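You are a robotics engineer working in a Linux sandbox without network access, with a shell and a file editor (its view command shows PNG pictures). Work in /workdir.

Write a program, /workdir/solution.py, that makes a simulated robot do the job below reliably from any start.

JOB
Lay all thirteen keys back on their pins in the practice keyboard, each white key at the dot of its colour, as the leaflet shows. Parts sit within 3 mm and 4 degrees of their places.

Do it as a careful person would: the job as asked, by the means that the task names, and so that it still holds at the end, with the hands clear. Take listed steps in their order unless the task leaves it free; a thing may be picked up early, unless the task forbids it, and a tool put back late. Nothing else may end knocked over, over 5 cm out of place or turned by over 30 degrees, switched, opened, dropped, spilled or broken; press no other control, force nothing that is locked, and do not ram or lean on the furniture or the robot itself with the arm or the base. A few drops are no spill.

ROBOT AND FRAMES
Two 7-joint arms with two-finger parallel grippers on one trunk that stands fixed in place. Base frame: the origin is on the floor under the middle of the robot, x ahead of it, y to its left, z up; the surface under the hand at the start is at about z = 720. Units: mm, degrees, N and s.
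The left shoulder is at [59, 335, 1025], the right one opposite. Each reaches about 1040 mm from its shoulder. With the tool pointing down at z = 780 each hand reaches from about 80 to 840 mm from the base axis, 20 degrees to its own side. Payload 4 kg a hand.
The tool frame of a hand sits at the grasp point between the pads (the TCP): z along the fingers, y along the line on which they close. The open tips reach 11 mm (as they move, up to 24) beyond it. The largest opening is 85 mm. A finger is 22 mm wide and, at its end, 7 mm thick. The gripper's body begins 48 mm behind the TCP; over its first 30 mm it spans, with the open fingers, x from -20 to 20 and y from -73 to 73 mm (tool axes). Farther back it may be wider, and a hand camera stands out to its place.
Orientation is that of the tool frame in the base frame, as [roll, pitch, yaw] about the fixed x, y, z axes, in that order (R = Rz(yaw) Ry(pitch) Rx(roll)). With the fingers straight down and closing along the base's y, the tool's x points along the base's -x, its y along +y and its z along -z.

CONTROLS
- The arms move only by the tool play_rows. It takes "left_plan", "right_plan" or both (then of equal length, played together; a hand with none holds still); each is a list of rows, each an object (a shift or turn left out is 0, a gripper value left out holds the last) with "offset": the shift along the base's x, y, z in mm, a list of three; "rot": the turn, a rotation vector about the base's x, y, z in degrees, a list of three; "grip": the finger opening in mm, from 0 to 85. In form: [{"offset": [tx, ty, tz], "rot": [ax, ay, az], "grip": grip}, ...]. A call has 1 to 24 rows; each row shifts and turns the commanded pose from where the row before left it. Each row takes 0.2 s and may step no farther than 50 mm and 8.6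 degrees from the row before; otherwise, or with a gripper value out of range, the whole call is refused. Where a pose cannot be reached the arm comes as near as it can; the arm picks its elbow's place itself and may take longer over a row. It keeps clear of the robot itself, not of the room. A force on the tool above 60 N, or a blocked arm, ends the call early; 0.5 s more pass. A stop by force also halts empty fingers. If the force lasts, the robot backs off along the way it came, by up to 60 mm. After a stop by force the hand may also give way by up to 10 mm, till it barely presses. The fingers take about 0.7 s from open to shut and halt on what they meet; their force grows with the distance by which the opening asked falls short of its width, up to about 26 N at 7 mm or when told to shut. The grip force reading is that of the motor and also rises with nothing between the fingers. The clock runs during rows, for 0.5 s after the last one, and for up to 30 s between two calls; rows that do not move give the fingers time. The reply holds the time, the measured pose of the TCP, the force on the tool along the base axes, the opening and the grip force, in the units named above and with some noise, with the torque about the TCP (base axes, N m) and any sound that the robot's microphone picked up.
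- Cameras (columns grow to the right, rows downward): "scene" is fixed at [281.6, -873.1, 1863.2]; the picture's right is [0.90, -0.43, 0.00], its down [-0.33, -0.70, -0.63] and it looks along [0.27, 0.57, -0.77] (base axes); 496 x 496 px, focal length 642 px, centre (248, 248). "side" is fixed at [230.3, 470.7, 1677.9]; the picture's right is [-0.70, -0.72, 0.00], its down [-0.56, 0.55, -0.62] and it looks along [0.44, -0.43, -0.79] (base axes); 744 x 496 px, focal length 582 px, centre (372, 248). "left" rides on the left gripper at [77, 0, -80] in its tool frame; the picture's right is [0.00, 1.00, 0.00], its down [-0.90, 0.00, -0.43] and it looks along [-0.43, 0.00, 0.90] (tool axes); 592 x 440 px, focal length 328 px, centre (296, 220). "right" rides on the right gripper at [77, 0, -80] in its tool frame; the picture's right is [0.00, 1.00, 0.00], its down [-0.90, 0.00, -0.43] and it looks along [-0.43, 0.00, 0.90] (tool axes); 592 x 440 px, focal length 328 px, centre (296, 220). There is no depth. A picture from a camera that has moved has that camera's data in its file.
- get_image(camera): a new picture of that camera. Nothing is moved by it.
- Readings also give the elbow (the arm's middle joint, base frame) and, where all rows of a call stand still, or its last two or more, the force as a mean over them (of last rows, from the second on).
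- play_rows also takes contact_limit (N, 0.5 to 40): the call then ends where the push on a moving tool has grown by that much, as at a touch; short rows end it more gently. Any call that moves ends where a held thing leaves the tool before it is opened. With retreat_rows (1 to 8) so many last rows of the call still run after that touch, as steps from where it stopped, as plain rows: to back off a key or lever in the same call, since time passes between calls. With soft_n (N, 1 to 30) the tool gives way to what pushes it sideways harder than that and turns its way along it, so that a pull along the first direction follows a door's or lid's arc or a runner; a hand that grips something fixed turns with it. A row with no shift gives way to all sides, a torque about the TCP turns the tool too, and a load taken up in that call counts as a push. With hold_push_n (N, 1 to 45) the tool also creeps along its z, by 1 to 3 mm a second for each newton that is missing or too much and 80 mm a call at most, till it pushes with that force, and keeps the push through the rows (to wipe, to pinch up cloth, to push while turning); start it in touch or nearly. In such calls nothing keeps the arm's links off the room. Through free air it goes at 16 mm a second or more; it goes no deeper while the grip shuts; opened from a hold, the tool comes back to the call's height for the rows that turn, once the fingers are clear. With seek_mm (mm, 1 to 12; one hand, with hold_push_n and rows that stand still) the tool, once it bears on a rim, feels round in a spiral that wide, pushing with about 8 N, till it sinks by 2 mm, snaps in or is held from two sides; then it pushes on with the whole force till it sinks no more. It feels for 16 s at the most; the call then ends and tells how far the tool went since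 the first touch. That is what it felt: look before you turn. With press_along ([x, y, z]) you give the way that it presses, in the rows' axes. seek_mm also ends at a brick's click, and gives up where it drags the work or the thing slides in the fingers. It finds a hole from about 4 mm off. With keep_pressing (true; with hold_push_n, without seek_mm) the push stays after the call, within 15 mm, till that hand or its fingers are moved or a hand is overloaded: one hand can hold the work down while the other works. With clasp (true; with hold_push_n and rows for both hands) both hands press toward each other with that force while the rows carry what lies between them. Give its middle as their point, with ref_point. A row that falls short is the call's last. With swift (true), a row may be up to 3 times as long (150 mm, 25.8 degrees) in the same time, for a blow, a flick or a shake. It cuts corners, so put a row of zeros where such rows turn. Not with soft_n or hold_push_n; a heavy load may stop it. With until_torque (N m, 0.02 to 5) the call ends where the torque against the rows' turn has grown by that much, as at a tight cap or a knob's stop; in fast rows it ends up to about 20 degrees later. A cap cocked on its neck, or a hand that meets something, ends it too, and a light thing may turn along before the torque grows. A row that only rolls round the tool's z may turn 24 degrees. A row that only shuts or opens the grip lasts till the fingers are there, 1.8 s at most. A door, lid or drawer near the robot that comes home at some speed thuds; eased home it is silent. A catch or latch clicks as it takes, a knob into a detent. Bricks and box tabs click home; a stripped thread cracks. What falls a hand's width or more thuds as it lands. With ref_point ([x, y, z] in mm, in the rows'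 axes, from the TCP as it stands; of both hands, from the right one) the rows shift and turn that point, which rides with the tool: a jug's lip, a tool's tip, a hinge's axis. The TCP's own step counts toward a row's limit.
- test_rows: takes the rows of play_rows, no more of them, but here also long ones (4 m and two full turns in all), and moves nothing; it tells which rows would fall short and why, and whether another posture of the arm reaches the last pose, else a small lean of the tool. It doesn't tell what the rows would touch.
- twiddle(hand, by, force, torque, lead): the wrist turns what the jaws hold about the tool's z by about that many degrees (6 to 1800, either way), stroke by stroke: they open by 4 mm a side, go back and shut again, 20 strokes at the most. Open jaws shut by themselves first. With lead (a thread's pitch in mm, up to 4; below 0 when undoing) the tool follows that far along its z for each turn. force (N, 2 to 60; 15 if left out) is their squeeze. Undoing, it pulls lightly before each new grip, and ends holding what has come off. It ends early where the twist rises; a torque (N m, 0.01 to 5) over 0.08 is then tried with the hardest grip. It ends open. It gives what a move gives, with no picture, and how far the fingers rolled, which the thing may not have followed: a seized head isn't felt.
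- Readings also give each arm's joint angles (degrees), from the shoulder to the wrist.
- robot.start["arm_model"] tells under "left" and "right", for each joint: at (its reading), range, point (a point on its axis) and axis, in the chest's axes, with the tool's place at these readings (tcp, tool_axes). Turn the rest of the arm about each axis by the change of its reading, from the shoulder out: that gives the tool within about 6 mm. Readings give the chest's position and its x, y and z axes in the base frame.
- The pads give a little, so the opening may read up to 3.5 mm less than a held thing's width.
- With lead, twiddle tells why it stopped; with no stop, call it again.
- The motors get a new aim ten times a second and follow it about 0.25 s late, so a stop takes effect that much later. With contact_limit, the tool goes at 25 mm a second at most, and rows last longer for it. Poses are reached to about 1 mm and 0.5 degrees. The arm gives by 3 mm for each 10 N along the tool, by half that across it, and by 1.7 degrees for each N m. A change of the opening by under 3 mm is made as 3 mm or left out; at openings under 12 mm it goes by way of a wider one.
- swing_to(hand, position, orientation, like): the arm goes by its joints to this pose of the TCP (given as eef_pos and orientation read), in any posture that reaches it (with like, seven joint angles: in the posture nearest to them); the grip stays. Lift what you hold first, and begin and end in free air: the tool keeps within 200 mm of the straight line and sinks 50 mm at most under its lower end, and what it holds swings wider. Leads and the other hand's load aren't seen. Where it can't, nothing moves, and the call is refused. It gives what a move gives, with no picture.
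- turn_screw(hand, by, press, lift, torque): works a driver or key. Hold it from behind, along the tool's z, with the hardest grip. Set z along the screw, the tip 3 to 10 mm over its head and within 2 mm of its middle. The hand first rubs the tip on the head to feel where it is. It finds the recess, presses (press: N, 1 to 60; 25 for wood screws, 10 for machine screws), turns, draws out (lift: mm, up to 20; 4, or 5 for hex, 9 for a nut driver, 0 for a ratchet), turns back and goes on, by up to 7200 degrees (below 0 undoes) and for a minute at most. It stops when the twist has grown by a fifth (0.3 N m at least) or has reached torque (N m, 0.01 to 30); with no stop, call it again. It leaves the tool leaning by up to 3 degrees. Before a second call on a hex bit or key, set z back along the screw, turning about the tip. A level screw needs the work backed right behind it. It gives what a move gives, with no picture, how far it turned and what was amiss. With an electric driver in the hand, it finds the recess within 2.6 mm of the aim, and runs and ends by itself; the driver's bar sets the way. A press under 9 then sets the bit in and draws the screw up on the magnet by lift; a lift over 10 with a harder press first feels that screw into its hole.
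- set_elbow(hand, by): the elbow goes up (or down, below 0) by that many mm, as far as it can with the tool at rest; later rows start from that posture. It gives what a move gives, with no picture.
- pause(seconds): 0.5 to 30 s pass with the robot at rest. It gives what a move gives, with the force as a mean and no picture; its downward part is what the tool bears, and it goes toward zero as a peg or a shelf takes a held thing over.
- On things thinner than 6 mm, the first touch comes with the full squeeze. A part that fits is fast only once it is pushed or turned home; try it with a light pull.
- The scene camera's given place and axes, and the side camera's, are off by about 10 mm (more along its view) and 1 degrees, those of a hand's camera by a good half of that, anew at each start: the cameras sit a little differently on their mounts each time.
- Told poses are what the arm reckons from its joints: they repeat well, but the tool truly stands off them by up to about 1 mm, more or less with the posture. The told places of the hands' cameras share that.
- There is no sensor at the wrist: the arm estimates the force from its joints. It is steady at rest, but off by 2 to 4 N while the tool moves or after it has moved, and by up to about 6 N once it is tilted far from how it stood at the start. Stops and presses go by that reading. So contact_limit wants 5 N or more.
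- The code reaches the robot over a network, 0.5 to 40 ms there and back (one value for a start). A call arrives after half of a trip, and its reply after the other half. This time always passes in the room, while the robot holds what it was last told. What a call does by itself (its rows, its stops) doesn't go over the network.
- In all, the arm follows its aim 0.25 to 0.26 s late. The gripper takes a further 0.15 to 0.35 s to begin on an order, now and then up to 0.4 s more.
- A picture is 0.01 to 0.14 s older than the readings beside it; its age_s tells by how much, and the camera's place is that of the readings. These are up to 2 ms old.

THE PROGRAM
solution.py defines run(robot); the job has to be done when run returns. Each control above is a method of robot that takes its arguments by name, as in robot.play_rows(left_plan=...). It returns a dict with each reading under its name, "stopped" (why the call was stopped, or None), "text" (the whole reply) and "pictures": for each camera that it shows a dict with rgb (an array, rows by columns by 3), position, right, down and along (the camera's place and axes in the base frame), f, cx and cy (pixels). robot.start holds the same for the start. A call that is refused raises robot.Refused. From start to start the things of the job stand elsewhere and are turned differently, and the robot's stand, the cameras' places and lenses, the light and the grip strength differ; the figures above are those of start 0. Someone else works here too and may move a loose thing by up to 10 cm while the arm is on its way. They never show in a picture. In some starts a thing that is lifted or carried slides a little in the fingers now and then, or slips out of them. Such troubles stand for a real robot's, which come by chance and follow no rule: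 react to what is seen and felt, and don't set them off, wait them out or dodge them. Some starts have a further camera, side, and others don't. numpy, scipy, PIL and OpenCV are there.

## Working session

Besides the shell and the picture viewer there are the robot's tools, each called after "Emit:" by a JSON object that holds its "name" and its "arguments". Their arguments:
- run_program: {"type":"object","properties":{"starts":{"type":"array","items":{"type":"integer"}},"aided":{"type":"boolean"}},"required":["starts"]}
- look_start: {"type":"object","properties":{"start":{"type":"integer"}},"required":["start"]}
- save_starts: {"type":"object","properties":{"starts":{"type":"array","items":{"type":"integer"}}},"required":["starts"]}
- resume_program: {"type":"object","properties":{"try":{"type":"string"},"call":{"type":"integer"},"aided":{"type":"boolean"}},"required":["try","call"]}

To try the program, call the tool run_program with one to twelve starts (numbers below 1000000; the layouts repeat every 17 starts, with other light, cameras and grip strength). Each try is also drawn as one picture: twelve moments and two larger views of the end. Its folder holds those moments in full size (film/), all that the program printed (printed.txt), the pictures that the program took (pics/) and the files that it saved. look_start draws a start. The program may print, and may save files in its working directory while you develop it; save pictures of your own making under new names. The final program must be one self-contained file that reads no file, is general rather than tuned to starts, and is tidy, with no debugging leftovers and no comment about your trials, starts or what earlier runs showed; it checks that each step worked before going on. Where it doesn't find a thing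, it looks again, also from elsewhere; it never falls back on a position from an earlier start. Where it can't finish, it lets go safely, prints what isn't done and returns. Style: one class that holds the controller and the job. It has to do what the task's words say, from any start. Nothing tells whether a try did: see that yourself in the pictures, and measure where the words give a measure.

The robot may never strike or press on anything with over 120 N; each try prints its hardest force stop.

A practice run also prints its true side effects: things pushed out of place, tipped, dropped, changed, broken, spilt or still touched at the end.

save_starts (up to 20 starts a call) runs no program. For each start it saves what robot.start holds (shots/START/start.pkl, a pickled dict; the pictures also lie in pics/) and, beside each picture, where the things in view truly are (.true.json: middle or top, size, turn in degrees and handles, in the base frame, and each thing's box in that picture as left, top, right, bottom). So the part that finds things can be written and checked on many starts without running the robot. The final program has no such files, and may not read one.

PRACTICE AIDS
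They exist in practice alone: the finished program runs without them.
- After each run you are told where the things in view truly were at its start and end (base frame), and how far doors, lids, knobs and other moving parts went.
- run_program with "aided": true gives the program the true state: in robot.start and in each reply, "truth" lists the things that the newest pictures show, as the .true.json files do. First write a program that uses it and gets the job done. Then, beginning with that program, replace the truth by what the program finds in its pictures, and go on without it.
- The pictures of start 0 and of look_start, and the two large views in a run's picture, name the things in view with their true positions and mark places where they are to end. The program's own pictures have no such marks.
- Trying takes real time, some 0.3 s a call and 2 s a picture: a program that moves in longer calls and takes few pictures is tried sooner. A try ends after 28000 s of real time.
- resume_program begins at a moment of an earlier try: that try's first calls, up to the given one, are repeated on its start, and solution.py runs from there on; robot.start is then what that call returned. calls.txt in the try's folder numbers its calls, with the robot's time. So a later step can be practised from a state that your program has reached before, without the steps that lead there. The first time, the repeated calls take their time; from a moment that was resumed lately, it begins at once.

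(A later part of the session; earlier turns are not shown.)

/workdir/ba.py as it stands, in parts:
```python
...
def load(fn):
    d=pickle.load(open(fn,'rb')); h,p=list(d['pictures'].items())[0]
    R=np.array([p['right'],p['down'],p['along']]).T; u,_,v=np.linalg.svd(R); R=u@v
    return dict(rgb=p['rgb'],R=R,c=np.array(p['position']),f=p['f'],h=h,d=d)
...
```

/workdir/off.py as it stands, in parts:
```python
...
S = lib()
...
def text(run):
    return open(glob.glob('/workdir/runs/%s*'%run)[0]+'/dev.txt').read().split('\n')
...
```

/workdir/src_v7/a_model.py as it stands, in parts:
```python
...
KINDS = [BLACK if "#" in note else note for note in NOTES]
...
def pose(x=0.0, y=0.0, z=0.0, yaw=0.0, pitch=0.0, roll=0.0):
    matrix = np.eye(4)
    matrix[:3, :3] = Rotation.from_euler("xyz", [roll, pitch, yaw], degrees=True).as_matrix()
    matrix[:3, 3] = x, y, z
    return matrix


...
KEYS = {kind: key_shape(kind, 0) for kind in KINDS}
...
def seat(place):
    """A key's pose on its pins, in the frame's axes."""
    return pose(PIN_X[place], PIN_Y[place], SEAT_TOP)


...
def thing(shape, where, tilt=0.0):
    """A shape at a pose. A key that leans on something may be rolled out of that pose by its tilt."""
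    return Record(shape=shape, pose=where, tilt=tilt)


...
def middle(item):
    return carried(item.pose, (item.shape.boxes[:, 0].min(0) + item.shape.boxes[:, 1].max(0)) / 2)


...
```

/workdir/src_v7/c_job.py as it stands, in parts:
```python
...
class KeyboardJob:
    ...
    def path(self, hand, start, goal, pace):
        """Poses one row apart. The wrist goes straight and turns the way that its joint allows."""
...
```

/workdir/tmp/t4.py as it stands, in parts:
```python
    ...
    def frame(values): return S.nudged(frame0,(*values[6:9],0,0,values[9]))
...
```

View /workdir/runs/020_start142/film.png

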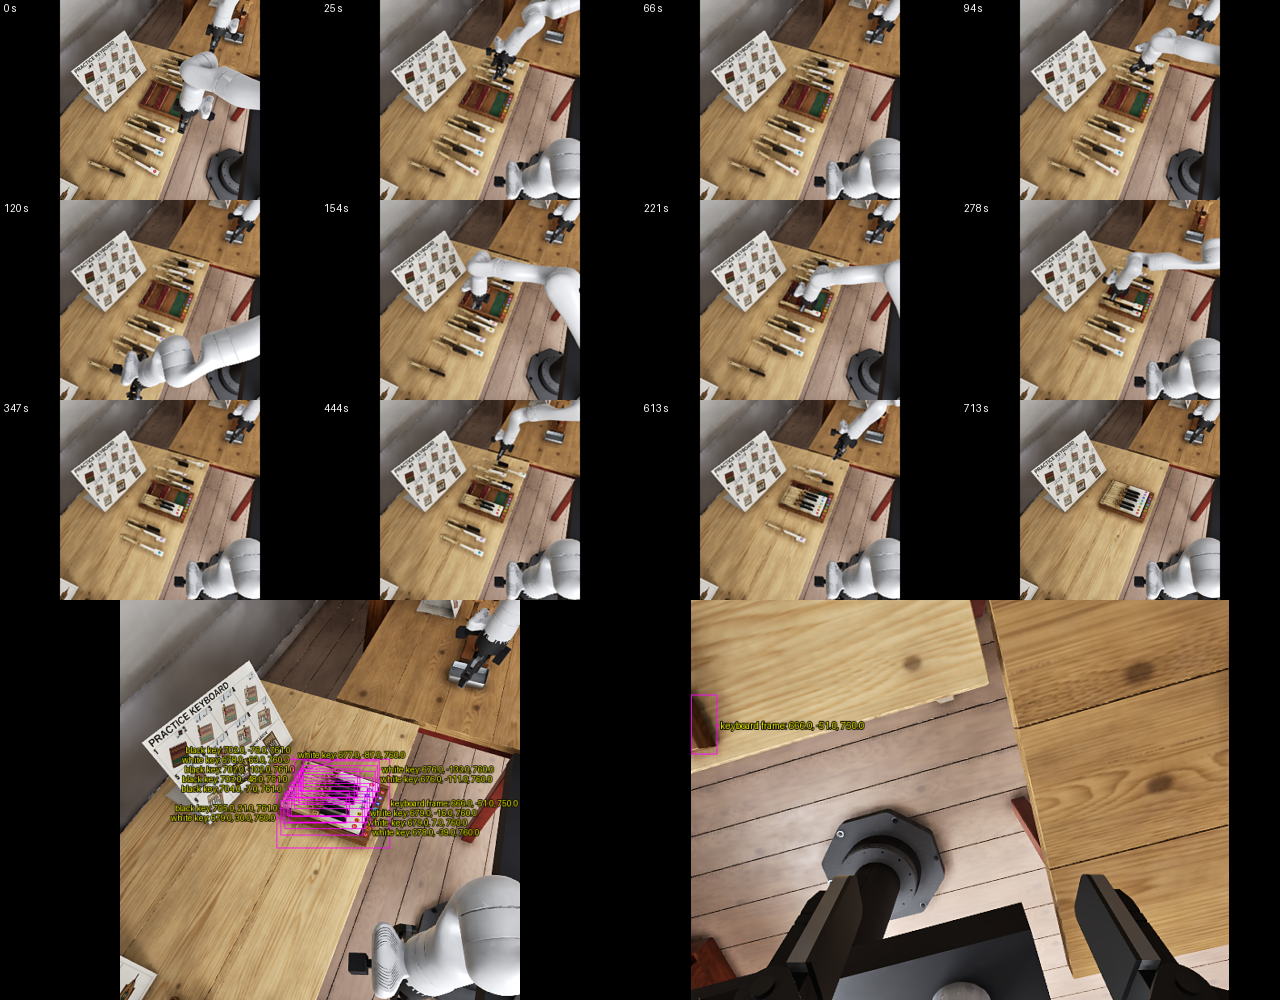

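```bash
cd /workdir && cat > endmont.py <<'EOF'
import sys,glob,os
from PIL import Image, ImageDraw
runs=sorted(glob.glob('runs/%s_start*'%sys.argv[1]))
W,H=400,330
im=Image.new('RGB',(W*4,H*((len(runs)+3)//4)))
for i,r in enumerate(runs):
    f=sorted(glob.glob(r+'/pics/*.png'),key=lambda f:int(os.path.basename(f).split('_')[0]))[-1]
    p=Image.open(f).convert('RGB').crop((96,20,496,350)); ImageDraw.Draw(p).text((5,5),r[-8:],fill=(255,0,0))
    im.paste(p,(W*(i%4),H*(i//4)))
im.save('tmp/end.png')
EOF
python3 endmont.py 020
cat > meas.py <<'EOF'
from off import *
import sys
def check(name,frame,keys):
    F=S.pose(*frame[:2],720,frame[2]+90)
    want=[S.middle(S.thing(S.KEYS[k],F@S.seat(i))) for i,k in enumerate(S.KINDS)]
    errs=[];used=[]
    for i,(k,p) in enumerate(zip(S.KINDS,np.reshape(keys,(-1,2)))):
        c=[j for j in range(13) if S.KINDS[j]==k]
        j=min(c,key=lambda j:np.linalg.norm(want[j][:2]-p)); used.append(j); errs.append(np.linalg.norm(want[j][:2]-p))
    print(name,'all places filled' if sorted(used)==list(range(13)) else 'BAD','max %.1f mm'%max(errs))
for l in sys.stdin:
    v=[float(x) for x in l.split()]
    if v: check(int(v[0]),v[1:4],v[4:])
EOF
python3 meas.py <<'EOF'
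136 653 -43 -96 673 38 690 -44 671 15 687 -70 668 -9 666 -33 697 26 664 -56 694 -2 661 -79 684 -97 659 -102 656 -126
137 713 -106 -87 720 -24 749 -100 721 -47 751 -127 722 -70 723 -93 745 -31 724 -117 747 -59 726 -141 752 -154 728 -164 729 -188
138 490 522 -48 444 591 515 549 460 573 534 529 475 556 491 538 469 601 507 521 488 580 523 503 551 508 538 486 554 469
139 667 -135 -91 680 -53 704 -132 680 -77 704 -159 679 -100 679 -123 705 -63 679 -147 705 -91 679 -171 704 -186 678 -194 678 -218
140 492 -462 -137 560 -414 519 -486 543 -430 500 -504 526 -446 509 -462 571 -439 491 -478 549 -458 474 -494 480 -523 457 -510 439 -526
141 563 -434 -131 625 -379 593 -456 611 -398 575 -476 595 -415 579 -433 638 -403 564 -451 620 -425 548 -468 558 -496 533 -486 517 -504
142 666 -51 -91 679 30 703 -48 679 7 702 -102 679 -16 678 -39 705 21 678 -63 704 -7 677 -87 702 -76 676 -111 676 -133
143 703 1 88 690 -81 666 -1 690 -57 665 -42 691 -33 691 -10 668 53 692 13 668 26 693 37 665 -71 693 60 694 84
144 543 -471 -131 605 -416 572 -493 591 -434 555 -514 575 -452 560 -470 619 -440 544 -488 601 -462 529 -505 538 -534 513 -523 497 -540
145 676 -83 -84 679 0 712 -75 682 -23 715 -102 684 -47 686 -70 705 -6 689 -93 708 -34 691 -117 718 -129 693 -140 695 -163
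146 693 35 -88 703 117 730 39 704 93 731 12 704 70 705 47 729 109 705 23 729 81 706 0 731 -14 707 -24 708 -48
151 511 -417 -128 571 -360 543 -437 557 -378 526 -458 542 -397 528 -415 584 -382 513 -434 568 -405 499 -452 509 -479 484 -471 470 -489
EOF
```

```text
136 all places filled max 0.9 mm
137 all places filled max 1.1 mm
138 all places filled max 1.2 mm
139 all places filled max 1.4 mm
140 all places filled max 0.9 mm
141 all places filled max 1.1 mm
142 all places filled max 1.3 mm
143 all places filled max 1.4 mm
144 all places filled max 1.4 mm
145 all places filled max 1.2 mm
146 all places filled max 2.1 mm
151 all places filled max 1.2 mm
```

View /workdir/tmp/end.png

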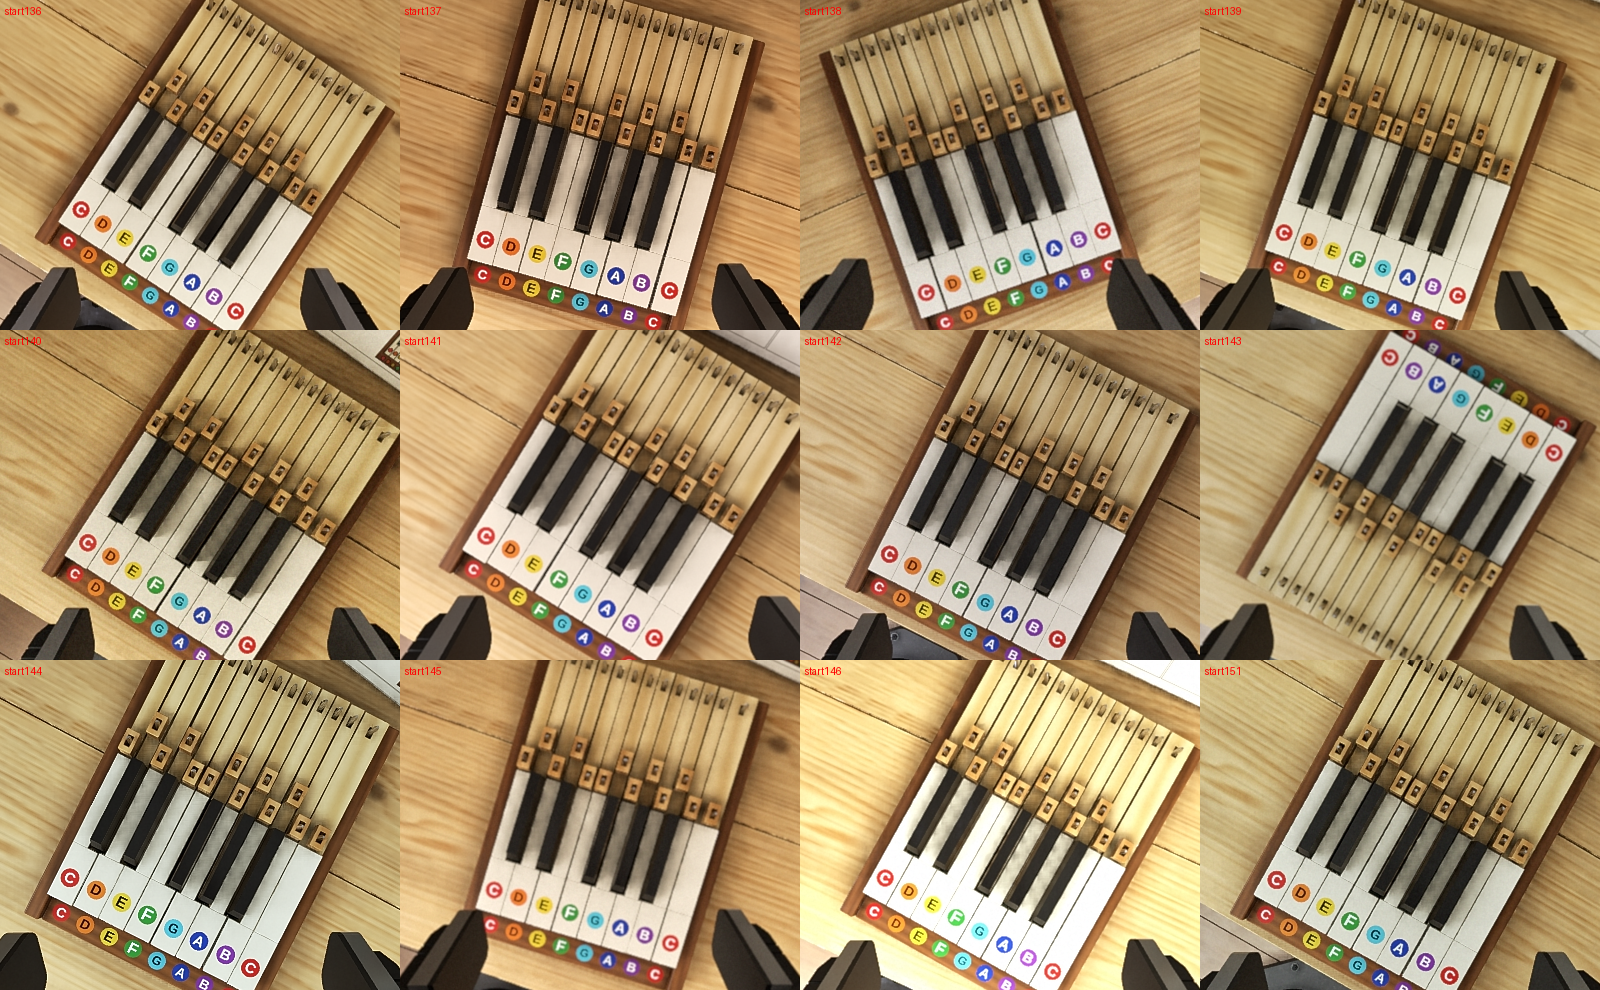

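```bash
cd /workdir && python3 - <<'EOF'
import json,glob
for f in sorted(glob.glob('shots/0/pics/*.true.json'))[-1:]:
    d=json.load(open(f)); print(f,[k for k in d])
    for t in d['things']: print({k:v for k,v in t.items() if k!='box'})
EOF
ls start0/pics
```

```text
shots/0/pics/000_side.true.json ['time_s', 'things']
{'name': 'keyboard frame', 'centre': [653.0, -43.0, 750.0], 'size': [220.0, 288.0, 60.0], 'yaw': -96.0, 'tilt': 0, 'foot_top_z': [720.0, 780.0]}
{'name': 'white key', 'centre': [755.0, 334.0, 734.0], 'size': [22.0, 250.0, 28.0], 'yaw': -92.0, 'tilt': 0, 'foot_top_z': [720.0, 748.0]}
{'name': 'black key', 'centre': [721.0, 146.0, 735.0], 'size': [12.0, 200.0, 31.0], 'yaw': -94.0, 'tilt': 0, 'foot_top_z': [720.0, 751.0]}
{'name': 'white key', 'centre': [675.0, -375.0, 734.0], 'size': [22.0, 250.0, 28.0], 'yaw': -94.0, 'tilt': 0, 'foot_top_z': [720.0, 748.0]}
{'name': 'black key', 'centre': [743.0, -276.0, 735.0], 'size': [12.0, 200.0, 31.0], 'yaw': -95.0, 'tilt': 0, 'foot_top_z': [720.0, 751.0]}
{'name': 'white key', 'centre': [664.0, 99.0, 734.0], 'size': [22.0, 250.0, 28.0], 'yaw': -96.0, 'tilt': 0, 'foot_top_z': [720.0, 748.0]}
{'name': 'white key', 'centre': [665.0, -467.0, 734.0], 'size': [22.0, 250.0, 28.0], 'yaw': -104.0, 'tilt': 0, 'foot_top_z': [720.0, 748.0]}
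{'name': 'black key', 'centre': [769.0, 470.0, 735.0], 'size': [12.0, 200.0, 31.0], 'yaw': -122.0, 'tilt': 0, 'foot_top_z': [720.0, 751.0]}
{'name': 'white key', 'centre': [697.0, 256.0, 734.0], 'size': [22.0, 250.0, 28.0], 'yaw': -94.0, 'tilt': 0, 'foot_top_z': [720.0, 748.0]}
{'name': 'black key', 'centre': [706.0, 298.0, 735.0], 'size': [12.0, 200.0, 31.0], 'yaw': -95.0, 'tilt': 0, 'foot_top_z': [720.0, 751.0]}
{'name': 'white key', 'centre': [723.0, -224.0, 734.0], 'size': [22.0, 250.0, 28.0], 'yaw': -96.0, 'tilt': 0, 'foot_top_z': [720.0, 748.0]}
{'name': 'black key', 'centre': [672.0, -409.0, 735.0], 'size': [12.0, 200.0, 31.0], 'yaw': -95.0, 'tilt': 0, 'foot_top_z': [720.0, 751.0]}
{'name': 'white key', 'centre': [646.0, 200.0, 734.0], 'size': [22.0, 250.0, 28.0], 'yaw': -90.0, 'tilt': 0, 'foot_top_z': [720.0, 748.0]}
{'name': 'white key', 'centre': [679.0, -315.0, 734.0], 'size': [22.0, 250.0, 28.0], 'yaw': -92.0, 'tilt': 0, 'foot_top_z': [720.0, 748.0]}
000_left.json
000_left.png
000_right.json
000_right.png
000_scene.json
000_scene.png
000_side.json
000_side.png
```

View /workdir/start0/pics/000_side.png

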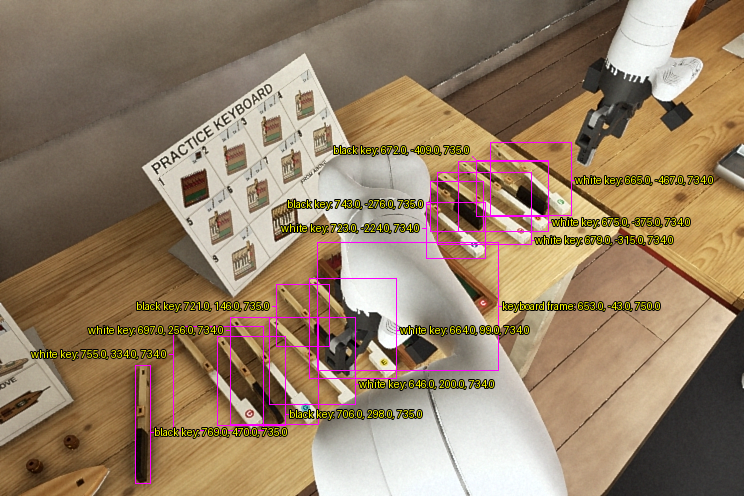

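Emit:
{"name": "run_program", "arguments": {"starts": [147,148,149,150,152,500003,271828,314159,777777,123456,999001,424242]}}

```text
start 147: the program ran to its end; ended at 570 s after 345 calls; force stops 0; side effects: none; picture: runs/021_start147/film.png
truly, at the start (base frame, mm): keyboard frame middle [689.0, -102.0, 750.0], turned -96.0 degrees; white key middle [733.0, 301.0, 734.0], turned -102.0 degrees; black key middle [699.0, 100.0, 735.0], turned -91.0 degrees; white key middle [623.0, -414.0, 734.0], turned -96.0 degrees; black key middle [796.0, -322.0, 735.0], turned -96.0 degrees; white key middle [685.0, 40.0, 734.0], turned -94.0 degrees; white key middle [643.0, -514.0, 734.0], turned -95.0 degrees; black key middle [904.0, 419.0, 735.0], turned -105.0 degrees; white key middle [743.0, 191.0, 734.0], turned -97.0 degrees; black key middle [743.0, 248.0, 735.0], turned -96.0 degrees; white key middle [672.0, -253.0, 734.0], turned -98.0 degrees; black key middle [690.0, -471.0, 735.0], turned -94.0 degrees; white key middle [702.0, 142.0, 734.0], turned -94.0 degrees; white key middle [668.0, -365.0, 734.0], turned -95.0 degrees
truly, at the end (base frame, mm): keyboard frame middle [689.0, -102.0, 750.0], turned -96.0 degrees; white key middle [709.0, -22.0, 760.0], turned -96.0 degrees; black key middle [726.0, -102.0, 761.0], turned -96.0 degrees; white key middle [707.0, -44.0, 760.0], turned -96.0 degrees; black key middle [723.0, -130.0, 761.0], turned -96.0 degrees; white key middle [705.0, -68.0, 760.0], turned -96.0 degrees; white key middle [701.0, -91.0, 760.0], turned -96.0 degrees; black key middle [734.0, -34.0, 761.0], turned -96.0 degrees; white key middle [699.0, -115.0, 760.0], turned -96.0 degrees; black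 key middle [730.0, -62.0, 761.0], turned -96.0 degrees; white key middle [696.0, -138.0, 760.0], turned -96.0 degrees; black key middle [720.0, -156.0, 761.0], turned -96.0 degrees; white key middle [695.0, -162.0, 760.0], turned -96.0 degrees; white key middle [692.0, -185.0, 760.0], turned -96.0 degrees; white dinghy middle [634.0, 487.0, 728.0], turned -95.0 degrees; steel ballast middle [642.0, 581.0, 735.0], turned -95.0 degrees
All thirteen keys sit on their pins.

start 148: the program ran to its end; ended at 552 s after 348 calls; force stops 0; side effects: none; picture: runs/021_start148/film.png
truly, at the start (base frame, mm): keyboard frame middle [692.0, -121.0, 750.0], turned -92.0 degrees; white key middle [838.0, 293.0, 734.0], turned -97.0 degrees; black key middle [680.0, 74.0, 735.0], turned -101.0 degrees; white key middle [692.0, -418.0, 734.0], turned -90.0 degrees; black key middle [759.0, -328.0, 735.0], turned -92.0 degrees; white key middle [722.0, 19.0, 734.0], turned -93.0 degrees; white key middle [689.0, -535.0, 734.0], turned -85.0 degrees; black key middle [723.0, 389.0, 735.0], turned -78.0 degrees; white key middle [712.0, 180.0, 734.0], turned -92.0 degrees; black key middle [722.0, 231.0, 735.0], turned -84.0 degrees; white key middle [721.0, -278.0, 734.0], turned -86.0 degrees; black key middle [703.0, -477.0, 735.0], turned -98.0 degrees; white key middle [692.0, 140.0, 734.0], turned -90.0 degrees; white key middle [675.0, -365.0, 734.0], turned -90.0 degrees
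truly, at the end (base frame, mm): keyboard frame middle [692.0, -120.0, 750.0], turned -92.0 degrees; white key middle [705.0, -38.0, 760.0], turned -91.0 degrees; black key middle [729.0, -118.0, 761.0], turned -92.0 degrees; white key middle [705.0, -62.0, 760.0], turned -92.0 degrees; black key middle [728.0, -145.0, 761.0], turned -92.0 degrees; white key middle [705.0, -86.0, 760.0], turned -92.0 degrees; white key middle [704.0, -109.0, 760.0], turned -92.0 degrees; black key middle [730.0, -48.0, 761.0], turned -92.0 degrees; white key middle [703.0, -132.0, 760.0], turned -91.0 degrees; black key middle [730.0, -77.0, 761.0], turned -91.0 degrees; white key middle [703.0, -156.0, 760.0], turned -91.0 degrees; black key middle [727.0, -172.0, 761.0], turned -92.0 degrees; white key middle [702.0, -180.0, 760.0], turned -91.0 degrees; white key middle [701.0, -203.0, 760.0], turned -91.0 degrees; white dinghy middle [611.0, 470.0, 728.0], turned -92.0 degrees
The E key has slipped out of the fingers.
The A key has slipped out of the fingers.
All thirteen keys sit on their pins.

start 149: the program ran to its end; ended at 497 s after 307 calls; force stops 0; side effects: none; picture: runs/021_start149/film.png
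truly, at the start (base frame, mm): keyboard frame middle [686.0, -16.0, 750.0], turned -86.0 degrees; white key middle [743.0, 380.0, 734.0], turned -90.0 degrees; black key middle [720.0, 180.0, 735.0], turned -90.0 degrees; white key middle [743.0, -305.0, 734.0], turned -86.0 degrees; black key middle [737.0, -202.0, 735.0], turned -92.0 degrees; white key middle [668.0, 136.0, 734.0], turned -90.0 degrees; white key middle [712.0, -418.0, 734.0], turned -97.0 degrees; black key middle [689.0, 449.0, 735.0], turned -108.0 degrees; white key middle [670.0, 280.0, 734.0], turned -86.0 degrees; black key middle [711.0, 337.0, 735.0], turned -92.0 degrees; white key middle [701.0, -165.0, 734.0], turned -89.0 degrees; black key middle [722.0, -364.0, 735.0], turned -93.0 degrees; white key middle [672.0, 228.0, 734.0], turned -92.0 degrees; white key middle [710.0, -248.0, 734.0], turned -92.0 degrees
truly, at the end (base frame, mm): keyboard frame middle [686.0, -16.0, 750.0], turned -86.0 degrees; white key middle [691.0, 67.0, 760.0], turned -86.0 degrees; black key middle [722.0, -10.0, 761.0], turned -86.0 degrees; white key middle [693.0, 44.0, 760.0], turned -86.0 degrees; black key middle [724.0, -37.0, 761.0], turned -86.0 degrees; white key middle [694.0, 21.0, 760.0], turned -86.0 degrees; white key middle [696.0, -3.0, 760.0], turned -86.0 degrees; black key middle [717.0, 59.0, 761.0], turned -86.0 degrees; white key middle [698.0, -27.0, 760.0], turned -86.0 degrees; black key middle [719.0, 31.0, 761.0], turned -86.0 degrees; white key middle [699.0, -50.0, 760.0], turned -86.0 degrees; black key middle [726.0, -63.0, 761.0], turned -86.0 degrees; white key middle [702.0, -74.0, 760.0], turned -86.0 degrees; white key middle [703.0, -97.0, 760.0], turned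 -86.0 degrees; white dinghy middle [569.0, 573.0, 728.0], turned -90.0 degrees; steel ballast middle [568.0, 668.0, 735.0], turned -90.0 degrees
All thirteen keys sit on their pins.

start 150: the program ran to its end; ended at 473 s after 300 calls; force stops 0; side effects: none; picture: runs/021_start150/film.png
truly, at the start (base frame, mm): keyboard frame middle [682.0, -99.0, 750.0], turned -87.0 degrees; white key middle [663.0, 288.0, 734.0], turned -88.0 degrees; black key middle [693.0, 97.0, 735.0], turned -85.0 degrees; white key middle [675.0, -407.0, 734.0], turned -88.0 degrees; black key middle [699.0, -312.0, 735.0], turned -92.0 degrees; white key middle [648.0, 55.0, 734.0], turned -89.0 degrees; white key middle [725.0, -505.0, 734.0], turned -85.0 degrees; black key middle [724.0, 375.0, 735.0], turned -107.0 degrees; white key middle [686.0, 210.0, 734.0], turned -89.0 degrees; black key middle [710.0, 248.0, 735.0], turned -89.0 degrees; white key middle [713.0, -260.0, 734.0], turned -88.0 degrees; black key middle [714.0, -454.0, 735.0], turned -90.0 degrees; white key middle [685.0, 146.0, 734.0], turned -91.0 degrees; white key middle [718.0, -358.0, 734.0], turned -89.0 degrees
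truly, at the end (base frame, mm): keyboard frame middle [682.0, -99.0, 750.0], turned -87.0 degrees; white key middle [689.0, -16.0, 760.0], turned -87.0 degrees; black key middle [719.0, -93.0, 761.0], turned -87.0 degrees; white key middle [690.0, -39.0, 760.0], turned -87.0 degrees; black key middle [720.0, -120.0, 761.0], turned -87.0 degrees; white key middle [692.0, -62.0, 760.0], turned -87.0 degrees; white key middle [693.0, -86.0, 760.0], turned -87.0 degrees; black key middle [715.0, -23.0, 761.0], turned -87.0 degrees; white key middle [694.0, -109.0, 760.0], turned -87.0 degrees; black key middle [717.0, -52.0, 761.0], turned -87.0 degrees; white key middle [696.0, -133.0, 760.0], turned -87.0 degrees; black key middle [721.0, -147.0, 761.0], turned -87.0 degrees; white key middle [697.0, -157.0, 760.0], turned -87.0 degrees; white key middle [698.0, -180.0, 760.0], turned -87.0 degrees; white dinghy middle [569.0, 485.0, 728.0], turned -89.0 degrees; steel ballast middle [568.0, 580.0, 735.0], turned -89.0 degrees
All thirteen keys sit on their pins.

start 152: the program ran to its end; ended at 509 s after 312 calls; force stops 0; side effects: none; picture: runs/021_start152/film.png
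truly, at the start (base frame, mm): keyboard frame middle [699.0, 36.0, 750.0], turned -82.0 degrees; white key middle [674.0, 459.0, 734.0], turned -84.0 degrees; black key middle [686.0, 248.0, 735.0], turned -81.0 degrees; white key middle [719.0, -257.0, 734.0], turned -83.0 degrees; black key middle [739.0, -160.0, 735.0], turned -83.0 degrees; white key middle [697.0, 194.0, 734.0], turned -77.0 degrees; white key middle [749.0, -361.0, 734.0], turned -90.0 degrees; black key middle [671.0, 563.0, 735.0], turned -42.0 degrees; white key middle [659.0, 357.0, 734.0], turned -83.0 degrees; black key middle [671.0, 402.0, 735.0], turned -89.0 degrees; white key middle [705.0, -112.0, 734.0], turned -82.0 degrees; black key middle [742.0, -298.0, 735.0], turned -75.0 degrees; white key middle [648.0, 292.0, 734.0], turned -81.0 degrees; white key middle [696.0, -210.0, 734.0], turned -79.0 degrees
truly, at the end (base frame, mm): keyboard frame middle [699.0, 36.0, 750.0], turned -82.0 degrees; white key middle [699.0, 119.0, 760.0], turned -82.0 degrees; black key middle [734.0, 45.0, 761.0], turned -83.0 degrees; white key middle [703.0, 96.0, 760.0], turned -82.0 degrees; black key middle [738.0, 17.0, 761.0], turned -82.0 degrees; white key middle [705.0, 73.0, 760.0], turned -83.0 degrees; white key middle [709.0, 49.0, 760.0], turned -82.0 degrees; black key middle [725.0, 113.0, 761.0], turned -82.0 degrees; white key middle [712.0, 26.0, 760.0], turned -82.0 degrees; black key middle [729.0, 85.0, 761.0], turned -83.0 degrees; white key middle [715.0, 3.0, 760.0], turned -82.0 degrees; black key middle [742.0, -9.0, 761.0], turned -82.0 degrees; white key middle [718.0, -21.0, 760.0], turned -82.0 degrees; white key middle [721.0, -44.0, 760.0], turned -82.0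 degrees; white dinghy middle [495.0, 616.0, 728.0], turned -83.0 degrees; steel ballast middle [484.0, 710.0, 735.0], turned -83.0 degrees
All thirteen keys sit on their pins.

start 500003: the program ran to its end; ended at 506 s after 310 calls; force stops 0; side effects: none; picture: runs/021_start500003/film.png
truly, at the start (base frame, mm): keyboard frame middle [699.0, 36.0, 750.0], turned -82.0 degrees; white key middle [674.0, 459.0, 734.0], turned -84.0 degrees; black key middle [686.0, 248.0, 735.0], turned -81.0 degrees; white key middle [719.0, -257.0, 734.0], turned -83.0 degrees; black key middle [739.0, -160.0, 735.0], turned -83.0 degrees; white key middle [697.0, 194.0, 734.0], turned -77.0 degrees; white key middle [749.0, -361.0, 734.0], turned -90.0 degrees; black key middle [671.0, 563.0, 735.0], turned -42.0 degrees; white key middle [659.0, 357.0, 734.0], turned -83.0 degrees; black key middle [671.0, 402.0, 735.0], turned -89.0 degrees; white key middle [705.0, -112.0, 734.0], turned -82.0 degrees; black key middle [742.0, -298.0, 735.0], turned -75.0 degrees; white key middle [648.0, 292.0, 734.0], turned -81.0 degrees; white key middle [696.0, -210.0, 734.0], turned -79.0 degrees
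truly, at the end (base frame, mm): keyboard frame middle [699.0, 36.0, 750.0], turned -82.0 degrees; white key middle [699.0, 119.0, 760.0], turned -82.0 degrees; black key middle [734.0, 44.0, 761.0], turned -82.0 degrees; white key middle [702.0, 96.0, 760.0], turned -82.0 degrees; black key middle [737.0, 18.0, 761.0], turned -83.0 degrees; white key middle [706.0, 73.0, 760.0], turned -82.0 degrees; white key middle [708.0, 50.0, 760.0], turned -83.0 degrees; black key middle [725.0, 113.0, 761.0], turned -82.0 degrees; white key middle [712.0, 26.0, 760.0], turned -82.0 degrees; black key middle [729.0, 85.0, 761.0], turned -82.0 degrees; white key middle [715.0, 3.0, 760.0], turned -82.0 degrees; black key middle [742.0, -9.0, 761.0], turned -82.0 degrees; white key middle [718.0, -21.0, 760.0], turned -82.0 degrees; white key middle [721.0, -44.0, 760.0], turned -82.0 degrees; white dinghy middle [495.0, 616.0, 728.0], turned -83.0 degrees; steel ballast middle [484.0, 710.0, 735.0], turned -83.0 degrees
All thirteen keys sit on their pins.

start 271828: the program ran to its end; ended at 492 s after 305 calls; force stops 0; side effects: none; picture: runs/021_start271828/film.png
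truly, at the start (base frame, mm): keyboard frame middle [511.0, -417.0, 750.0], turned -128.0 degrees; white key middle [805.0, -132.0, 734.0], turned -126.0 degrees; black key middle [684.0, -298.0, 735.0], turned -129.0 degrees; white key middle [348.0, -674.0, 734.0], turned -129.0 degrees; black key middle [425.0, -617.0, 735.0], turned -123.0 degrees; white key middle [632.0, -316.0, 734.0], turned -133.0 degrees; white key middle [364.0, -802.0, 734.0], turned -131.0 degrees; black key middle [890.0, -99.0, 735.0], turned -127.0 degrees; white key middle [737.0, -214.0, 734.0], turned -131.0 degrees; black key middle [750.0, -166.0, 735.0], turned -126.0 degrees; white key middle [452.0, -561.0, 734.0], turned -132.0 degrees; black key middle [326.0, -703.0, 735.0], turned -130.0 degrees; white key middle [704.0, -253.0, 734.0], turned -132.0 degrees; white key middle [385.0, -647.0, 734.0], turned -128.0 degrees; keyboard leaflet middle [852.0, -558.0, 853.0], turned -135.0 degrees
truly, at the end (base frame, mm): keyboard frame middle [511.0, -417.0, 750.0], turned -128.0 degrees; white key middle [571.0, -360.0, 760.0], turned -128.0 degrees; black key middle [543.0, -437.0, 761.0], turned -128.0 degrees; white key middle [557.0, -378.0, 760.0], turned -128.0 degrees; black key middle [526.0, -458.0, 761.0], turned -129.0 degrees; white key middle [543.0, -397.0, 760.0], turned -128.0 degrees; white key middle [528.0, -415.0, 760.0], turned -128.0 degrees; black key middle [585.0, -382.0, 761.0], turned -128.0 degrees; white key middle [514.0, -434.0, 760.0], turned -128.0 degrees; black key middle [568.0, -405.0, 761.0], turned -128.0 degrees; white key middle [499.0, -452.0, 760.0], turned -128.0 degrees; black key middle [510.0, -480.0, 761.0], turned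 -128.0 degrees; white key middle [485.0, -471.0, 760.0], turned -128.0 degrees; white key middle [470.0, -489.0, 760.0], turned -128.0 degrees
All thirteen keys sit on their pins.

start 314159: the program ran to its end; ended at 1160 s after 590 calls; force stops 0; side effects: none; picture: runs/021_start314159/film.png
truly, at the start (base frame, mm): keyboard frame middle [699.0, 36.0, 750.0], turned -82.0 degrees; white key middle [674.0, 459.0, 734.0], turned -84.0 degrees; black key middle [686.0, 248.0, 735.0], turned -81.0 degrees; white key middle [719.0, -257.0, 734.0], turned -83.0 degrees; black key middle [739.0, -160.0, 735.0], turned -83.0 degrees; white key middle [697.0, 194.0, 734.0], turned -77.0 degrees; white key middle [749.0, -361.0, 734.0], turned -90.0 degrees; black key middle [671.0, 563.0, 735.0], turned -42.0 degrees; white key middle [659.0, 357.0, 734.0], turned -83.0 degrees; black key middle [671.0, 402.0, 735.0], turned -89.0 degrees; white key middle [705.0, -112.0, 734.0], turned -82.0 degrees; black key middle [742.0, -298.0, 735.0], turned -75.0 degrees; white key middle [648.0, 292.0, 734.0], turned -81.0 degrees; white key middle [696.0, -210.0, 734.0], turned -79.0 degrees; white dinghy middle [495.0, 616.0, 728.0], turned -83.0 degrees
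truly, at the end (base frame, mm): keyboard frame middle [699.0, 36.0, 750.0], turned -82.0 degrees; white key middle [699.0, 119.0, 760.0], turned -82.0 degrees; black key middle [734.0, 45.0, 761.0], turned -83.0 degrees; white key middle [702.0, 96.0, 760.0], turned -82.0 degrees; black key middle [742.0, -9.0, 761.0], turned -82.0 degrees; white key middle [705.0, 73.0, 760.0], turned -82.0 degrees; white key middle [708.0, 49.0, 760.0], turned -82.0 degrees; black key middle [725.0, 113.0, 761.0], turned -82.0 degrees; white key middle [711.0, 26.0, 760.0], turned -83.0 degrees; black key middle [729.0, 86.0, 761.0], turned -82.0 degrees; white key middle [714.0, 3.0, 760.0], turned -82.0 degrees; black key middle [738.0, 18.0, 761.0], turned -82.0 degrees; white key middle [717.0, -20.0, 760.0], turned -83.0 degrees; white key middle [721.0, -44.0, 760.0], turned -82.0 degrees; white dinghy middle [495.0, 616.0, 728.0], turned -83.0 degrees; steel ballast middle [484.0, 710.0, 735.0], turned -83.0 degrees
The D key has slipped out of the fingers.
The A key has slipped out of the fingers.
All thirteen keys sit on their pins.

start 777777: the program ran to its end; ended at 514 s after 314 calls; force stops 0; side effects: none; picture: runs/021_start777777/film.png
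truly, at the start (base frame, mm): keyboard frame middle [693.0, 35.0, 750.0], turned -88.0 degrees; white key middle [694.0, 438.0, 734.0], turned -78.0 degrees; black key middle [729.0, 244.0, 735.0], turned -86.0 degrees; white key middle [699.0, -267.0, 734.0], turned -87.0 degrees; black key middle [663.0, -165.0, 735.0], turned -87.0 degrees; white key middle [660.0, 192.0, 734.0], turned -87.0 degrees; white key middle [799.0, -374.0, 734.0], turned -78.0 degrees; black key middle [694.0, 583.0, 735.0], turned -63.0 degrees; white key middle [672.0, 331.0, 734.0], turned -86.0 degrees; black key middle [692.0, 381.0, 735.0], turned -83.0 degrees; white key middle [732.0, -115.0, 734.0], turned -84.0 degrees; black key middle [750.0, -318.0, 735.0], turned -86.0 degrees; white key middle [645.0, 278.0, 734.0], turned -84.0 degrees; white key middle [742.0, -209.0, 734.0], turned -87.0 degrees
truly, at the end (base frame, mm): keyboard frame middle [693.0, 35.0, 750.0], turned -88.0 degrees; white key middle [703.0, 118.0, 760.0], turned -88.0 degrees; black key middle [730.0, 39.0, 761.0], turned -88.0 degrees; white key middle [703.0, 94.0, 760.0], turned -88.0 degrees; black key middle [731.0, 12.0, 761.0], turned -88.0 degrees; white key middle [704.0, 70.0, 760.0], turned -88.0 degrees; white key middle [704.0, 47.0, 760.0], turned -89.0 degrees; black key middle [728.0, 108.0, 761.0], turned -88.0 degrees; white key middle [705.0, 23.0, 760.0], turned -89.0 degrees; black key middle [729.0, 81.0, 761.0], turned -89.0 degrees; white key middle [706.0, 0.0, 760.0], turned -89.0 degrees; black key middle [732.0, -14.0, 761.0], turned -88.0 degrees; white key middle [707.0, -24.0, 760.0], turned -88.0 degrees; white key middle [708.0, -47.0, 760.0], turned -89.0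 degrees; white dinghy middle [522.0, 610.0, 728.0], turned -84.0 degrees; steel ballast middle [511.0, 704.0, 735.0], turned -84.0 degrees
All thirteen keys sit on their pins.

start 123456: the program ran to its end; ended at 420 s after 281 calls; force stops 0; side effects: none; picture: runs/021_start123456/film.png
truly, at the start (base frame, mm): keyboard frame middle [490.0, 522.0, 750.0], turned -48.0 degrees; white key middle [244.0, 868.0, 734.0], turned -40.0 degrees; black key middle [371.0, 695.0, 735.0], turned -48.0 degrees; white key middle [711.0, 310.0, 734.0], turned -41.0 degrees; black key middle [659.0, 401.0, 735.0], turned -42.0 degrees; white key middle [353.0, 600.0, 734.0], turned -43.0 degrees; white key middle [793.0, 267.0, 734.0], turned -49.0 degrees; black key middle [86.0, 911.0, 735.0], turned -62.0 degrees; white key middle [247.0, 709.0, 734.0], turned -44.0 degrees; black key middle [240.0, 781.0, 735.0], turned -40.0 degrees; white key middle [571.0, 379.0, 734.0], turned -45.0 degrees; black key middle [750.0, 291.0, 735.0], turned -44.0 degrees; white key middle [295.0, 683.0, 734.0], turned -47.0 degrees; white key middle [699.0, 379.0, 734.0], turned -40.0 degrees; white dinghy middle [-29.0, 837.0, 728.0], turned -44.0 degrees
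truly, at the end (base frame, mm): keyboard frame middle [490.0, 522.0, 750.0], turned -48.0 degrees; white key middle [444.0, 590.0, 760.0], turned -48.0 degrees; black key middle [515.0, 548.0, 761.0], turned -48.0 degrees; white key middle [459.0, 573.0, 760.0], turned -48.0 degrees; black key middle [533.0, 529.0, 761.0], turned -48.0 degrees; white key middle [475.0, 556.0, 760.0], turned -48.0 degrees; white key middle [490.0, 538.0, 760.0], turned -48.0 degrees; black key middle [469.0, 600.0, 761.0], turned -48.0 degrees; white key middle [506.0, 520.0, 760.0], turned -48.0 degrees; black key middle [487.0, 579.0, 761.0], turned -48.0 degrees; white key middle [522.0, 503.0, 760.0], turned -48.0 degrees; black key middle [551.0, 509.0, 761.0], turned -48.0 degrees; white key middle [538.0, 486.0, 760.0], turned -48.0 degrees; white key middle [554.0, 469.0, 760.0], turned -48.0 degrees; white dinghy middle [-29.0, 837.0, 728.0], turned -44.0 degrees; steel ballast middle [-97.0, 903.0, 735.0], turned -44.0 degrees
All thirteen keys sit on their pins.

start 999001: the program ran to its end; ended at 498 s after 307 calls; force stops 0; side effects: none; picture: runs/021_start999001/film.png
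truly, at the start (base frame, mm): keyboard frame middle [686.0, -16.0, 750.0], turned -86.0 degrees; white key middle [743.0, 380.0, 734.0], turned -90.0 degrees; black key middle [720.0, 180.0, 735.0], turned -90.0 degrees; white key middle [743.0, -305.0, 734.0], turned -86.0 degrees; black key middle [737.0, -202.0, 735.0], turned -92.0 degrees; white key middle [668.0, 136.0, 734.0], turned -90.0 degrees; white key middle [712.0, -418.0, 734.0], turned -97.0 degrees; black key middle [689.0, 449.0, 735.0], turned -108.0 degrees; white key middle [670.0, 280.0, 734.0], turned -86.0 degrees; black key middle [711.0, 337.0, 735.0], turned -92.0 degrees; white key middle [701.0, -165.0, 734.0], turned -89.0 degrees; black key middle [722.0, -364.0, 735.0], turned -93.0 degrees; white key middle [672.0, 228.0, 734.0], turned -92.0 degrees; white key middle [710.0, -248.0, 734.0], turned -92.0 degrees; kindling tray middle [390.0, -829.0, 735.0], turned -90.0 degrees; red yarn bobbin middle [381.0, -1009.0, 796.0], turned -90.0 degrees
truly, at the end (base frame, mm): keyboard frame middle [686.0, -16.0, 750.0], turned -86.0 degrees; white key middle [692.0, 68.0, 760.0], turned -86.0 degrees; black key middle [723.0, -10.0, 761.0], turned -86.0 degrees; white key middle [694.0, 44.0, 760.0], turned -86.0 degrees; black key middle [725.0, -36.0, 761.0], turned -86.0 degrees; white key middle [695.0, 21.0, 760.0], turned -86.0 degrees; white key middle [697.0, -3.0, 760.0], turned -86.0 degrees; black key middle [718.0, 60.0, 761.0], turned -86.0 degrees; white key middle [698.0, -27.0, 760.0], turned -86.0 degrees; black key middle [720.0, 31.0, 761.0], turned -86.0 degrees; white key middle [700.0, -50.0, 760.0], turned -86.0 degrees; black key middle [727.0, -64.0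, 761.0], turned -86.0 degrees; white key middle [702.0, -73.0, 760.0], turned -86.0 degrees; white key middle [703.0, -97.0, 760.0], turned -86.0 degrees; white dinghy middle [569.0, 573.0, 728.0], turned -90.0 degrees; steel ballast middle [568.0, 668.0, 735.0], turned -90.0 degrees
All thirteen keys sit on their pins.

start 424242: the program ran to its end; ended at 619 s after 341 calls; force stops 0; side effects: none; picture: runs/021_start424242/film.png
truly, at the start (base frame, mm): keyboard frame middle [703.0, 1.0, 750.0], turned 88.0 degrees; white key middle [674.0, 398.0, 734.0], turned -84.0 degrees; black key middle [725.0, 225.0, 735.0], turned -87.0 degrees; white key middle [670.0, -296.0, 734.0], turned -83.0 degrees; black key middle [735.0, -198.0, 735.0], turned -86.0 degrees; white key middle [682.0, 154.0, 734.0], turned -87.0 degrees; white key middle [761.0, -409.0, 734.0], turned -80.0 degrees; black key middle [661.0, 455.0, 735.0], turned -92.0 degrees; white key middle [645.0, 304.0, 734.0], turned -88.0 degrees; black key middle [691.0, 352.0, 735.0], turned -92.0 degrees; white key middle [701.0, -151.0, 734.0], turned -87.0 degrees; black key middle [774.0, -349.0, 735.0], turned -86.0 degrees; white key middle [717.0, 263.0, 734.0], turned -87.0 degrees; white key middle [665.0, -239.0, 734.0], turned -88.0 degrees
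truly, at the end (base frame, mm): keyboard frame middle [703.0, 2.0, 750.0], turned 88.0 degrees; white key middle [690.0, -80.0, 760.0], turned 88.0 degrees; black key middle [666.0, -1.0, 761.0], turned 88.0 degrees; white key middle [690.0, -57.0, 760.0], turned 88.0 degrees; black key middle [665.0, -42.0, 761.0], turned 88.0 degrees; white key middle [691.0, -34.0, 760.0], turned 88.0 degrees; white key middle [691.0, -10.0, 760.0], turned 88.0 degrees; black key middle [668.0, 53.0, 761.0], turned 89.0 degrees; white key middle [691.0, 13.0, 760.0], turned 88.0 degrees; black key middle [668.0, 26.0, 761.0], turned 88.0 degrees; white key middle [692.0, 37.0, 760.0], turned 88.0 degrees; black key middle [664.0, -71.0, 761.0], turned 88.0 degrees; white key middle [693.0, 60.0, 760.0], turned 88.0 degrees; white key middle [694.0, 84.0, 760.0], turned 88.0 degrees; white dinghy middle [547.0, 585.0, 728.0], turned -87.0 degrees; steel ballast middle [542.0, 680.0, 735.0], turned -87.0 degrees
All thirteen keys sit on their pins.
```

```bash
cd /workdir; python3 endmont.py 021; python3 meas.py <<'EOF'
147 689 -102 -96 709 -22 726 -102 707 -44 723 -130 705 -68 701 -91 734 -34 699 -115 730 -62 696 -138 720 -156 695 -162 692 -185
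148 692 -120 -92 705 -38 729 -118 705 -62 728 -145 705 -86 704 -109 730 -48 703 -132 730 -77 703 -156 727 -172 702 -180 701 -203
149 686 -16 -86 691 67 722 -10 693 44 724 -37 694 21 696 -3 717 59 698 -27 719 31 699 -50 726 -63 702 -74 703 -97
150 682 -99 -87 689 -16 719 -93 690 -39 720 -120 692 -62 693 -86 715 -23 694 -109 717 -52 696 -133 721 -147 697 -157 698 -180
152 699 36 -82 699 119 734 45 703 96 738 17 705 73 709 49 725 113 712 26 729 85 715 3 742 -9 718 -21 721 -44
500003 699 36 -82 699 119 734 44 702 96 737 18 706 73 708 50 725 113 712 26 729 85 715 3 742 -9 718 -21 721 -44
271828 511 -417 -128 571 -360 543 -437 557 -378 526 -458 543 -397 528 -415 585 -382 514 -434 568 -405 499 -452 510 -480 485 -471 470 -489
314159 699 36 -82 699 119 734 45 702 96 742 -9 705 73 708 49 725 113 711 26 729 86 714 3 738 18 717 -20 721 -44
777777 693 35 -88 703 118 730 39 703 94 731 12 704 70 704 47 728 108 705 23 729 81 706 0 732 -14 707 -24 708 -47
123456 490 522 -48 444 590 515 548 459 573 533 529 475 556 490 538 469 600 506 520 487 579 522 503 551 509 538 486 554 469
999001 686 -16 -86 692 68 723 -10 694 44 725 -36 695 21 697 -3 718 60 698 -27 720 31 700 -50 727 -64 702 -73 703 -97
424242 703 2 88 690 -80 666 -1 690 -57 665 -42 691 -34 691 -10 668 53 691 13 668 26 692 37 664 -71 693 60 694 84
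EOF
ls runs/021_start314159/pics | wc -l; ls runs/021_start314159/pics | head; awk '{print $1,$2,$4}' runs/021_start314159/calls.txt | awk 'NR>1 && $2-p>12{print $1, $2, $2-p} {p=$2}' | head -30
```

```text
147 all places filled max 1.3 mm
148 all places filled max 1.4 mm
149 all places filled max 1.4 mm
150 all places filled max 1.4 mm
152 all places filled max 0.9 mm
500003 all places filled max 1.4 mm
271828 all places filled max 1.5 mm
314159 all places filled max 1.7 mm
777777 all places filled max 1.5 mm
123456 all places filled max 1.0 mm
999001 all places filled max 1.3 mm
424242 all places filled max 1.5 mm
432
000_left.json
000_left.png
000_right.json
000_right.png
000_scene.json
000_scene.png
000_side.json
000_side.png
007_scene.json
007_scene.png
112 213.1 14.2
166 345.5 15.7
436 857.8 14.2
477 953.4 21.6
511 1028.5 12.2
```

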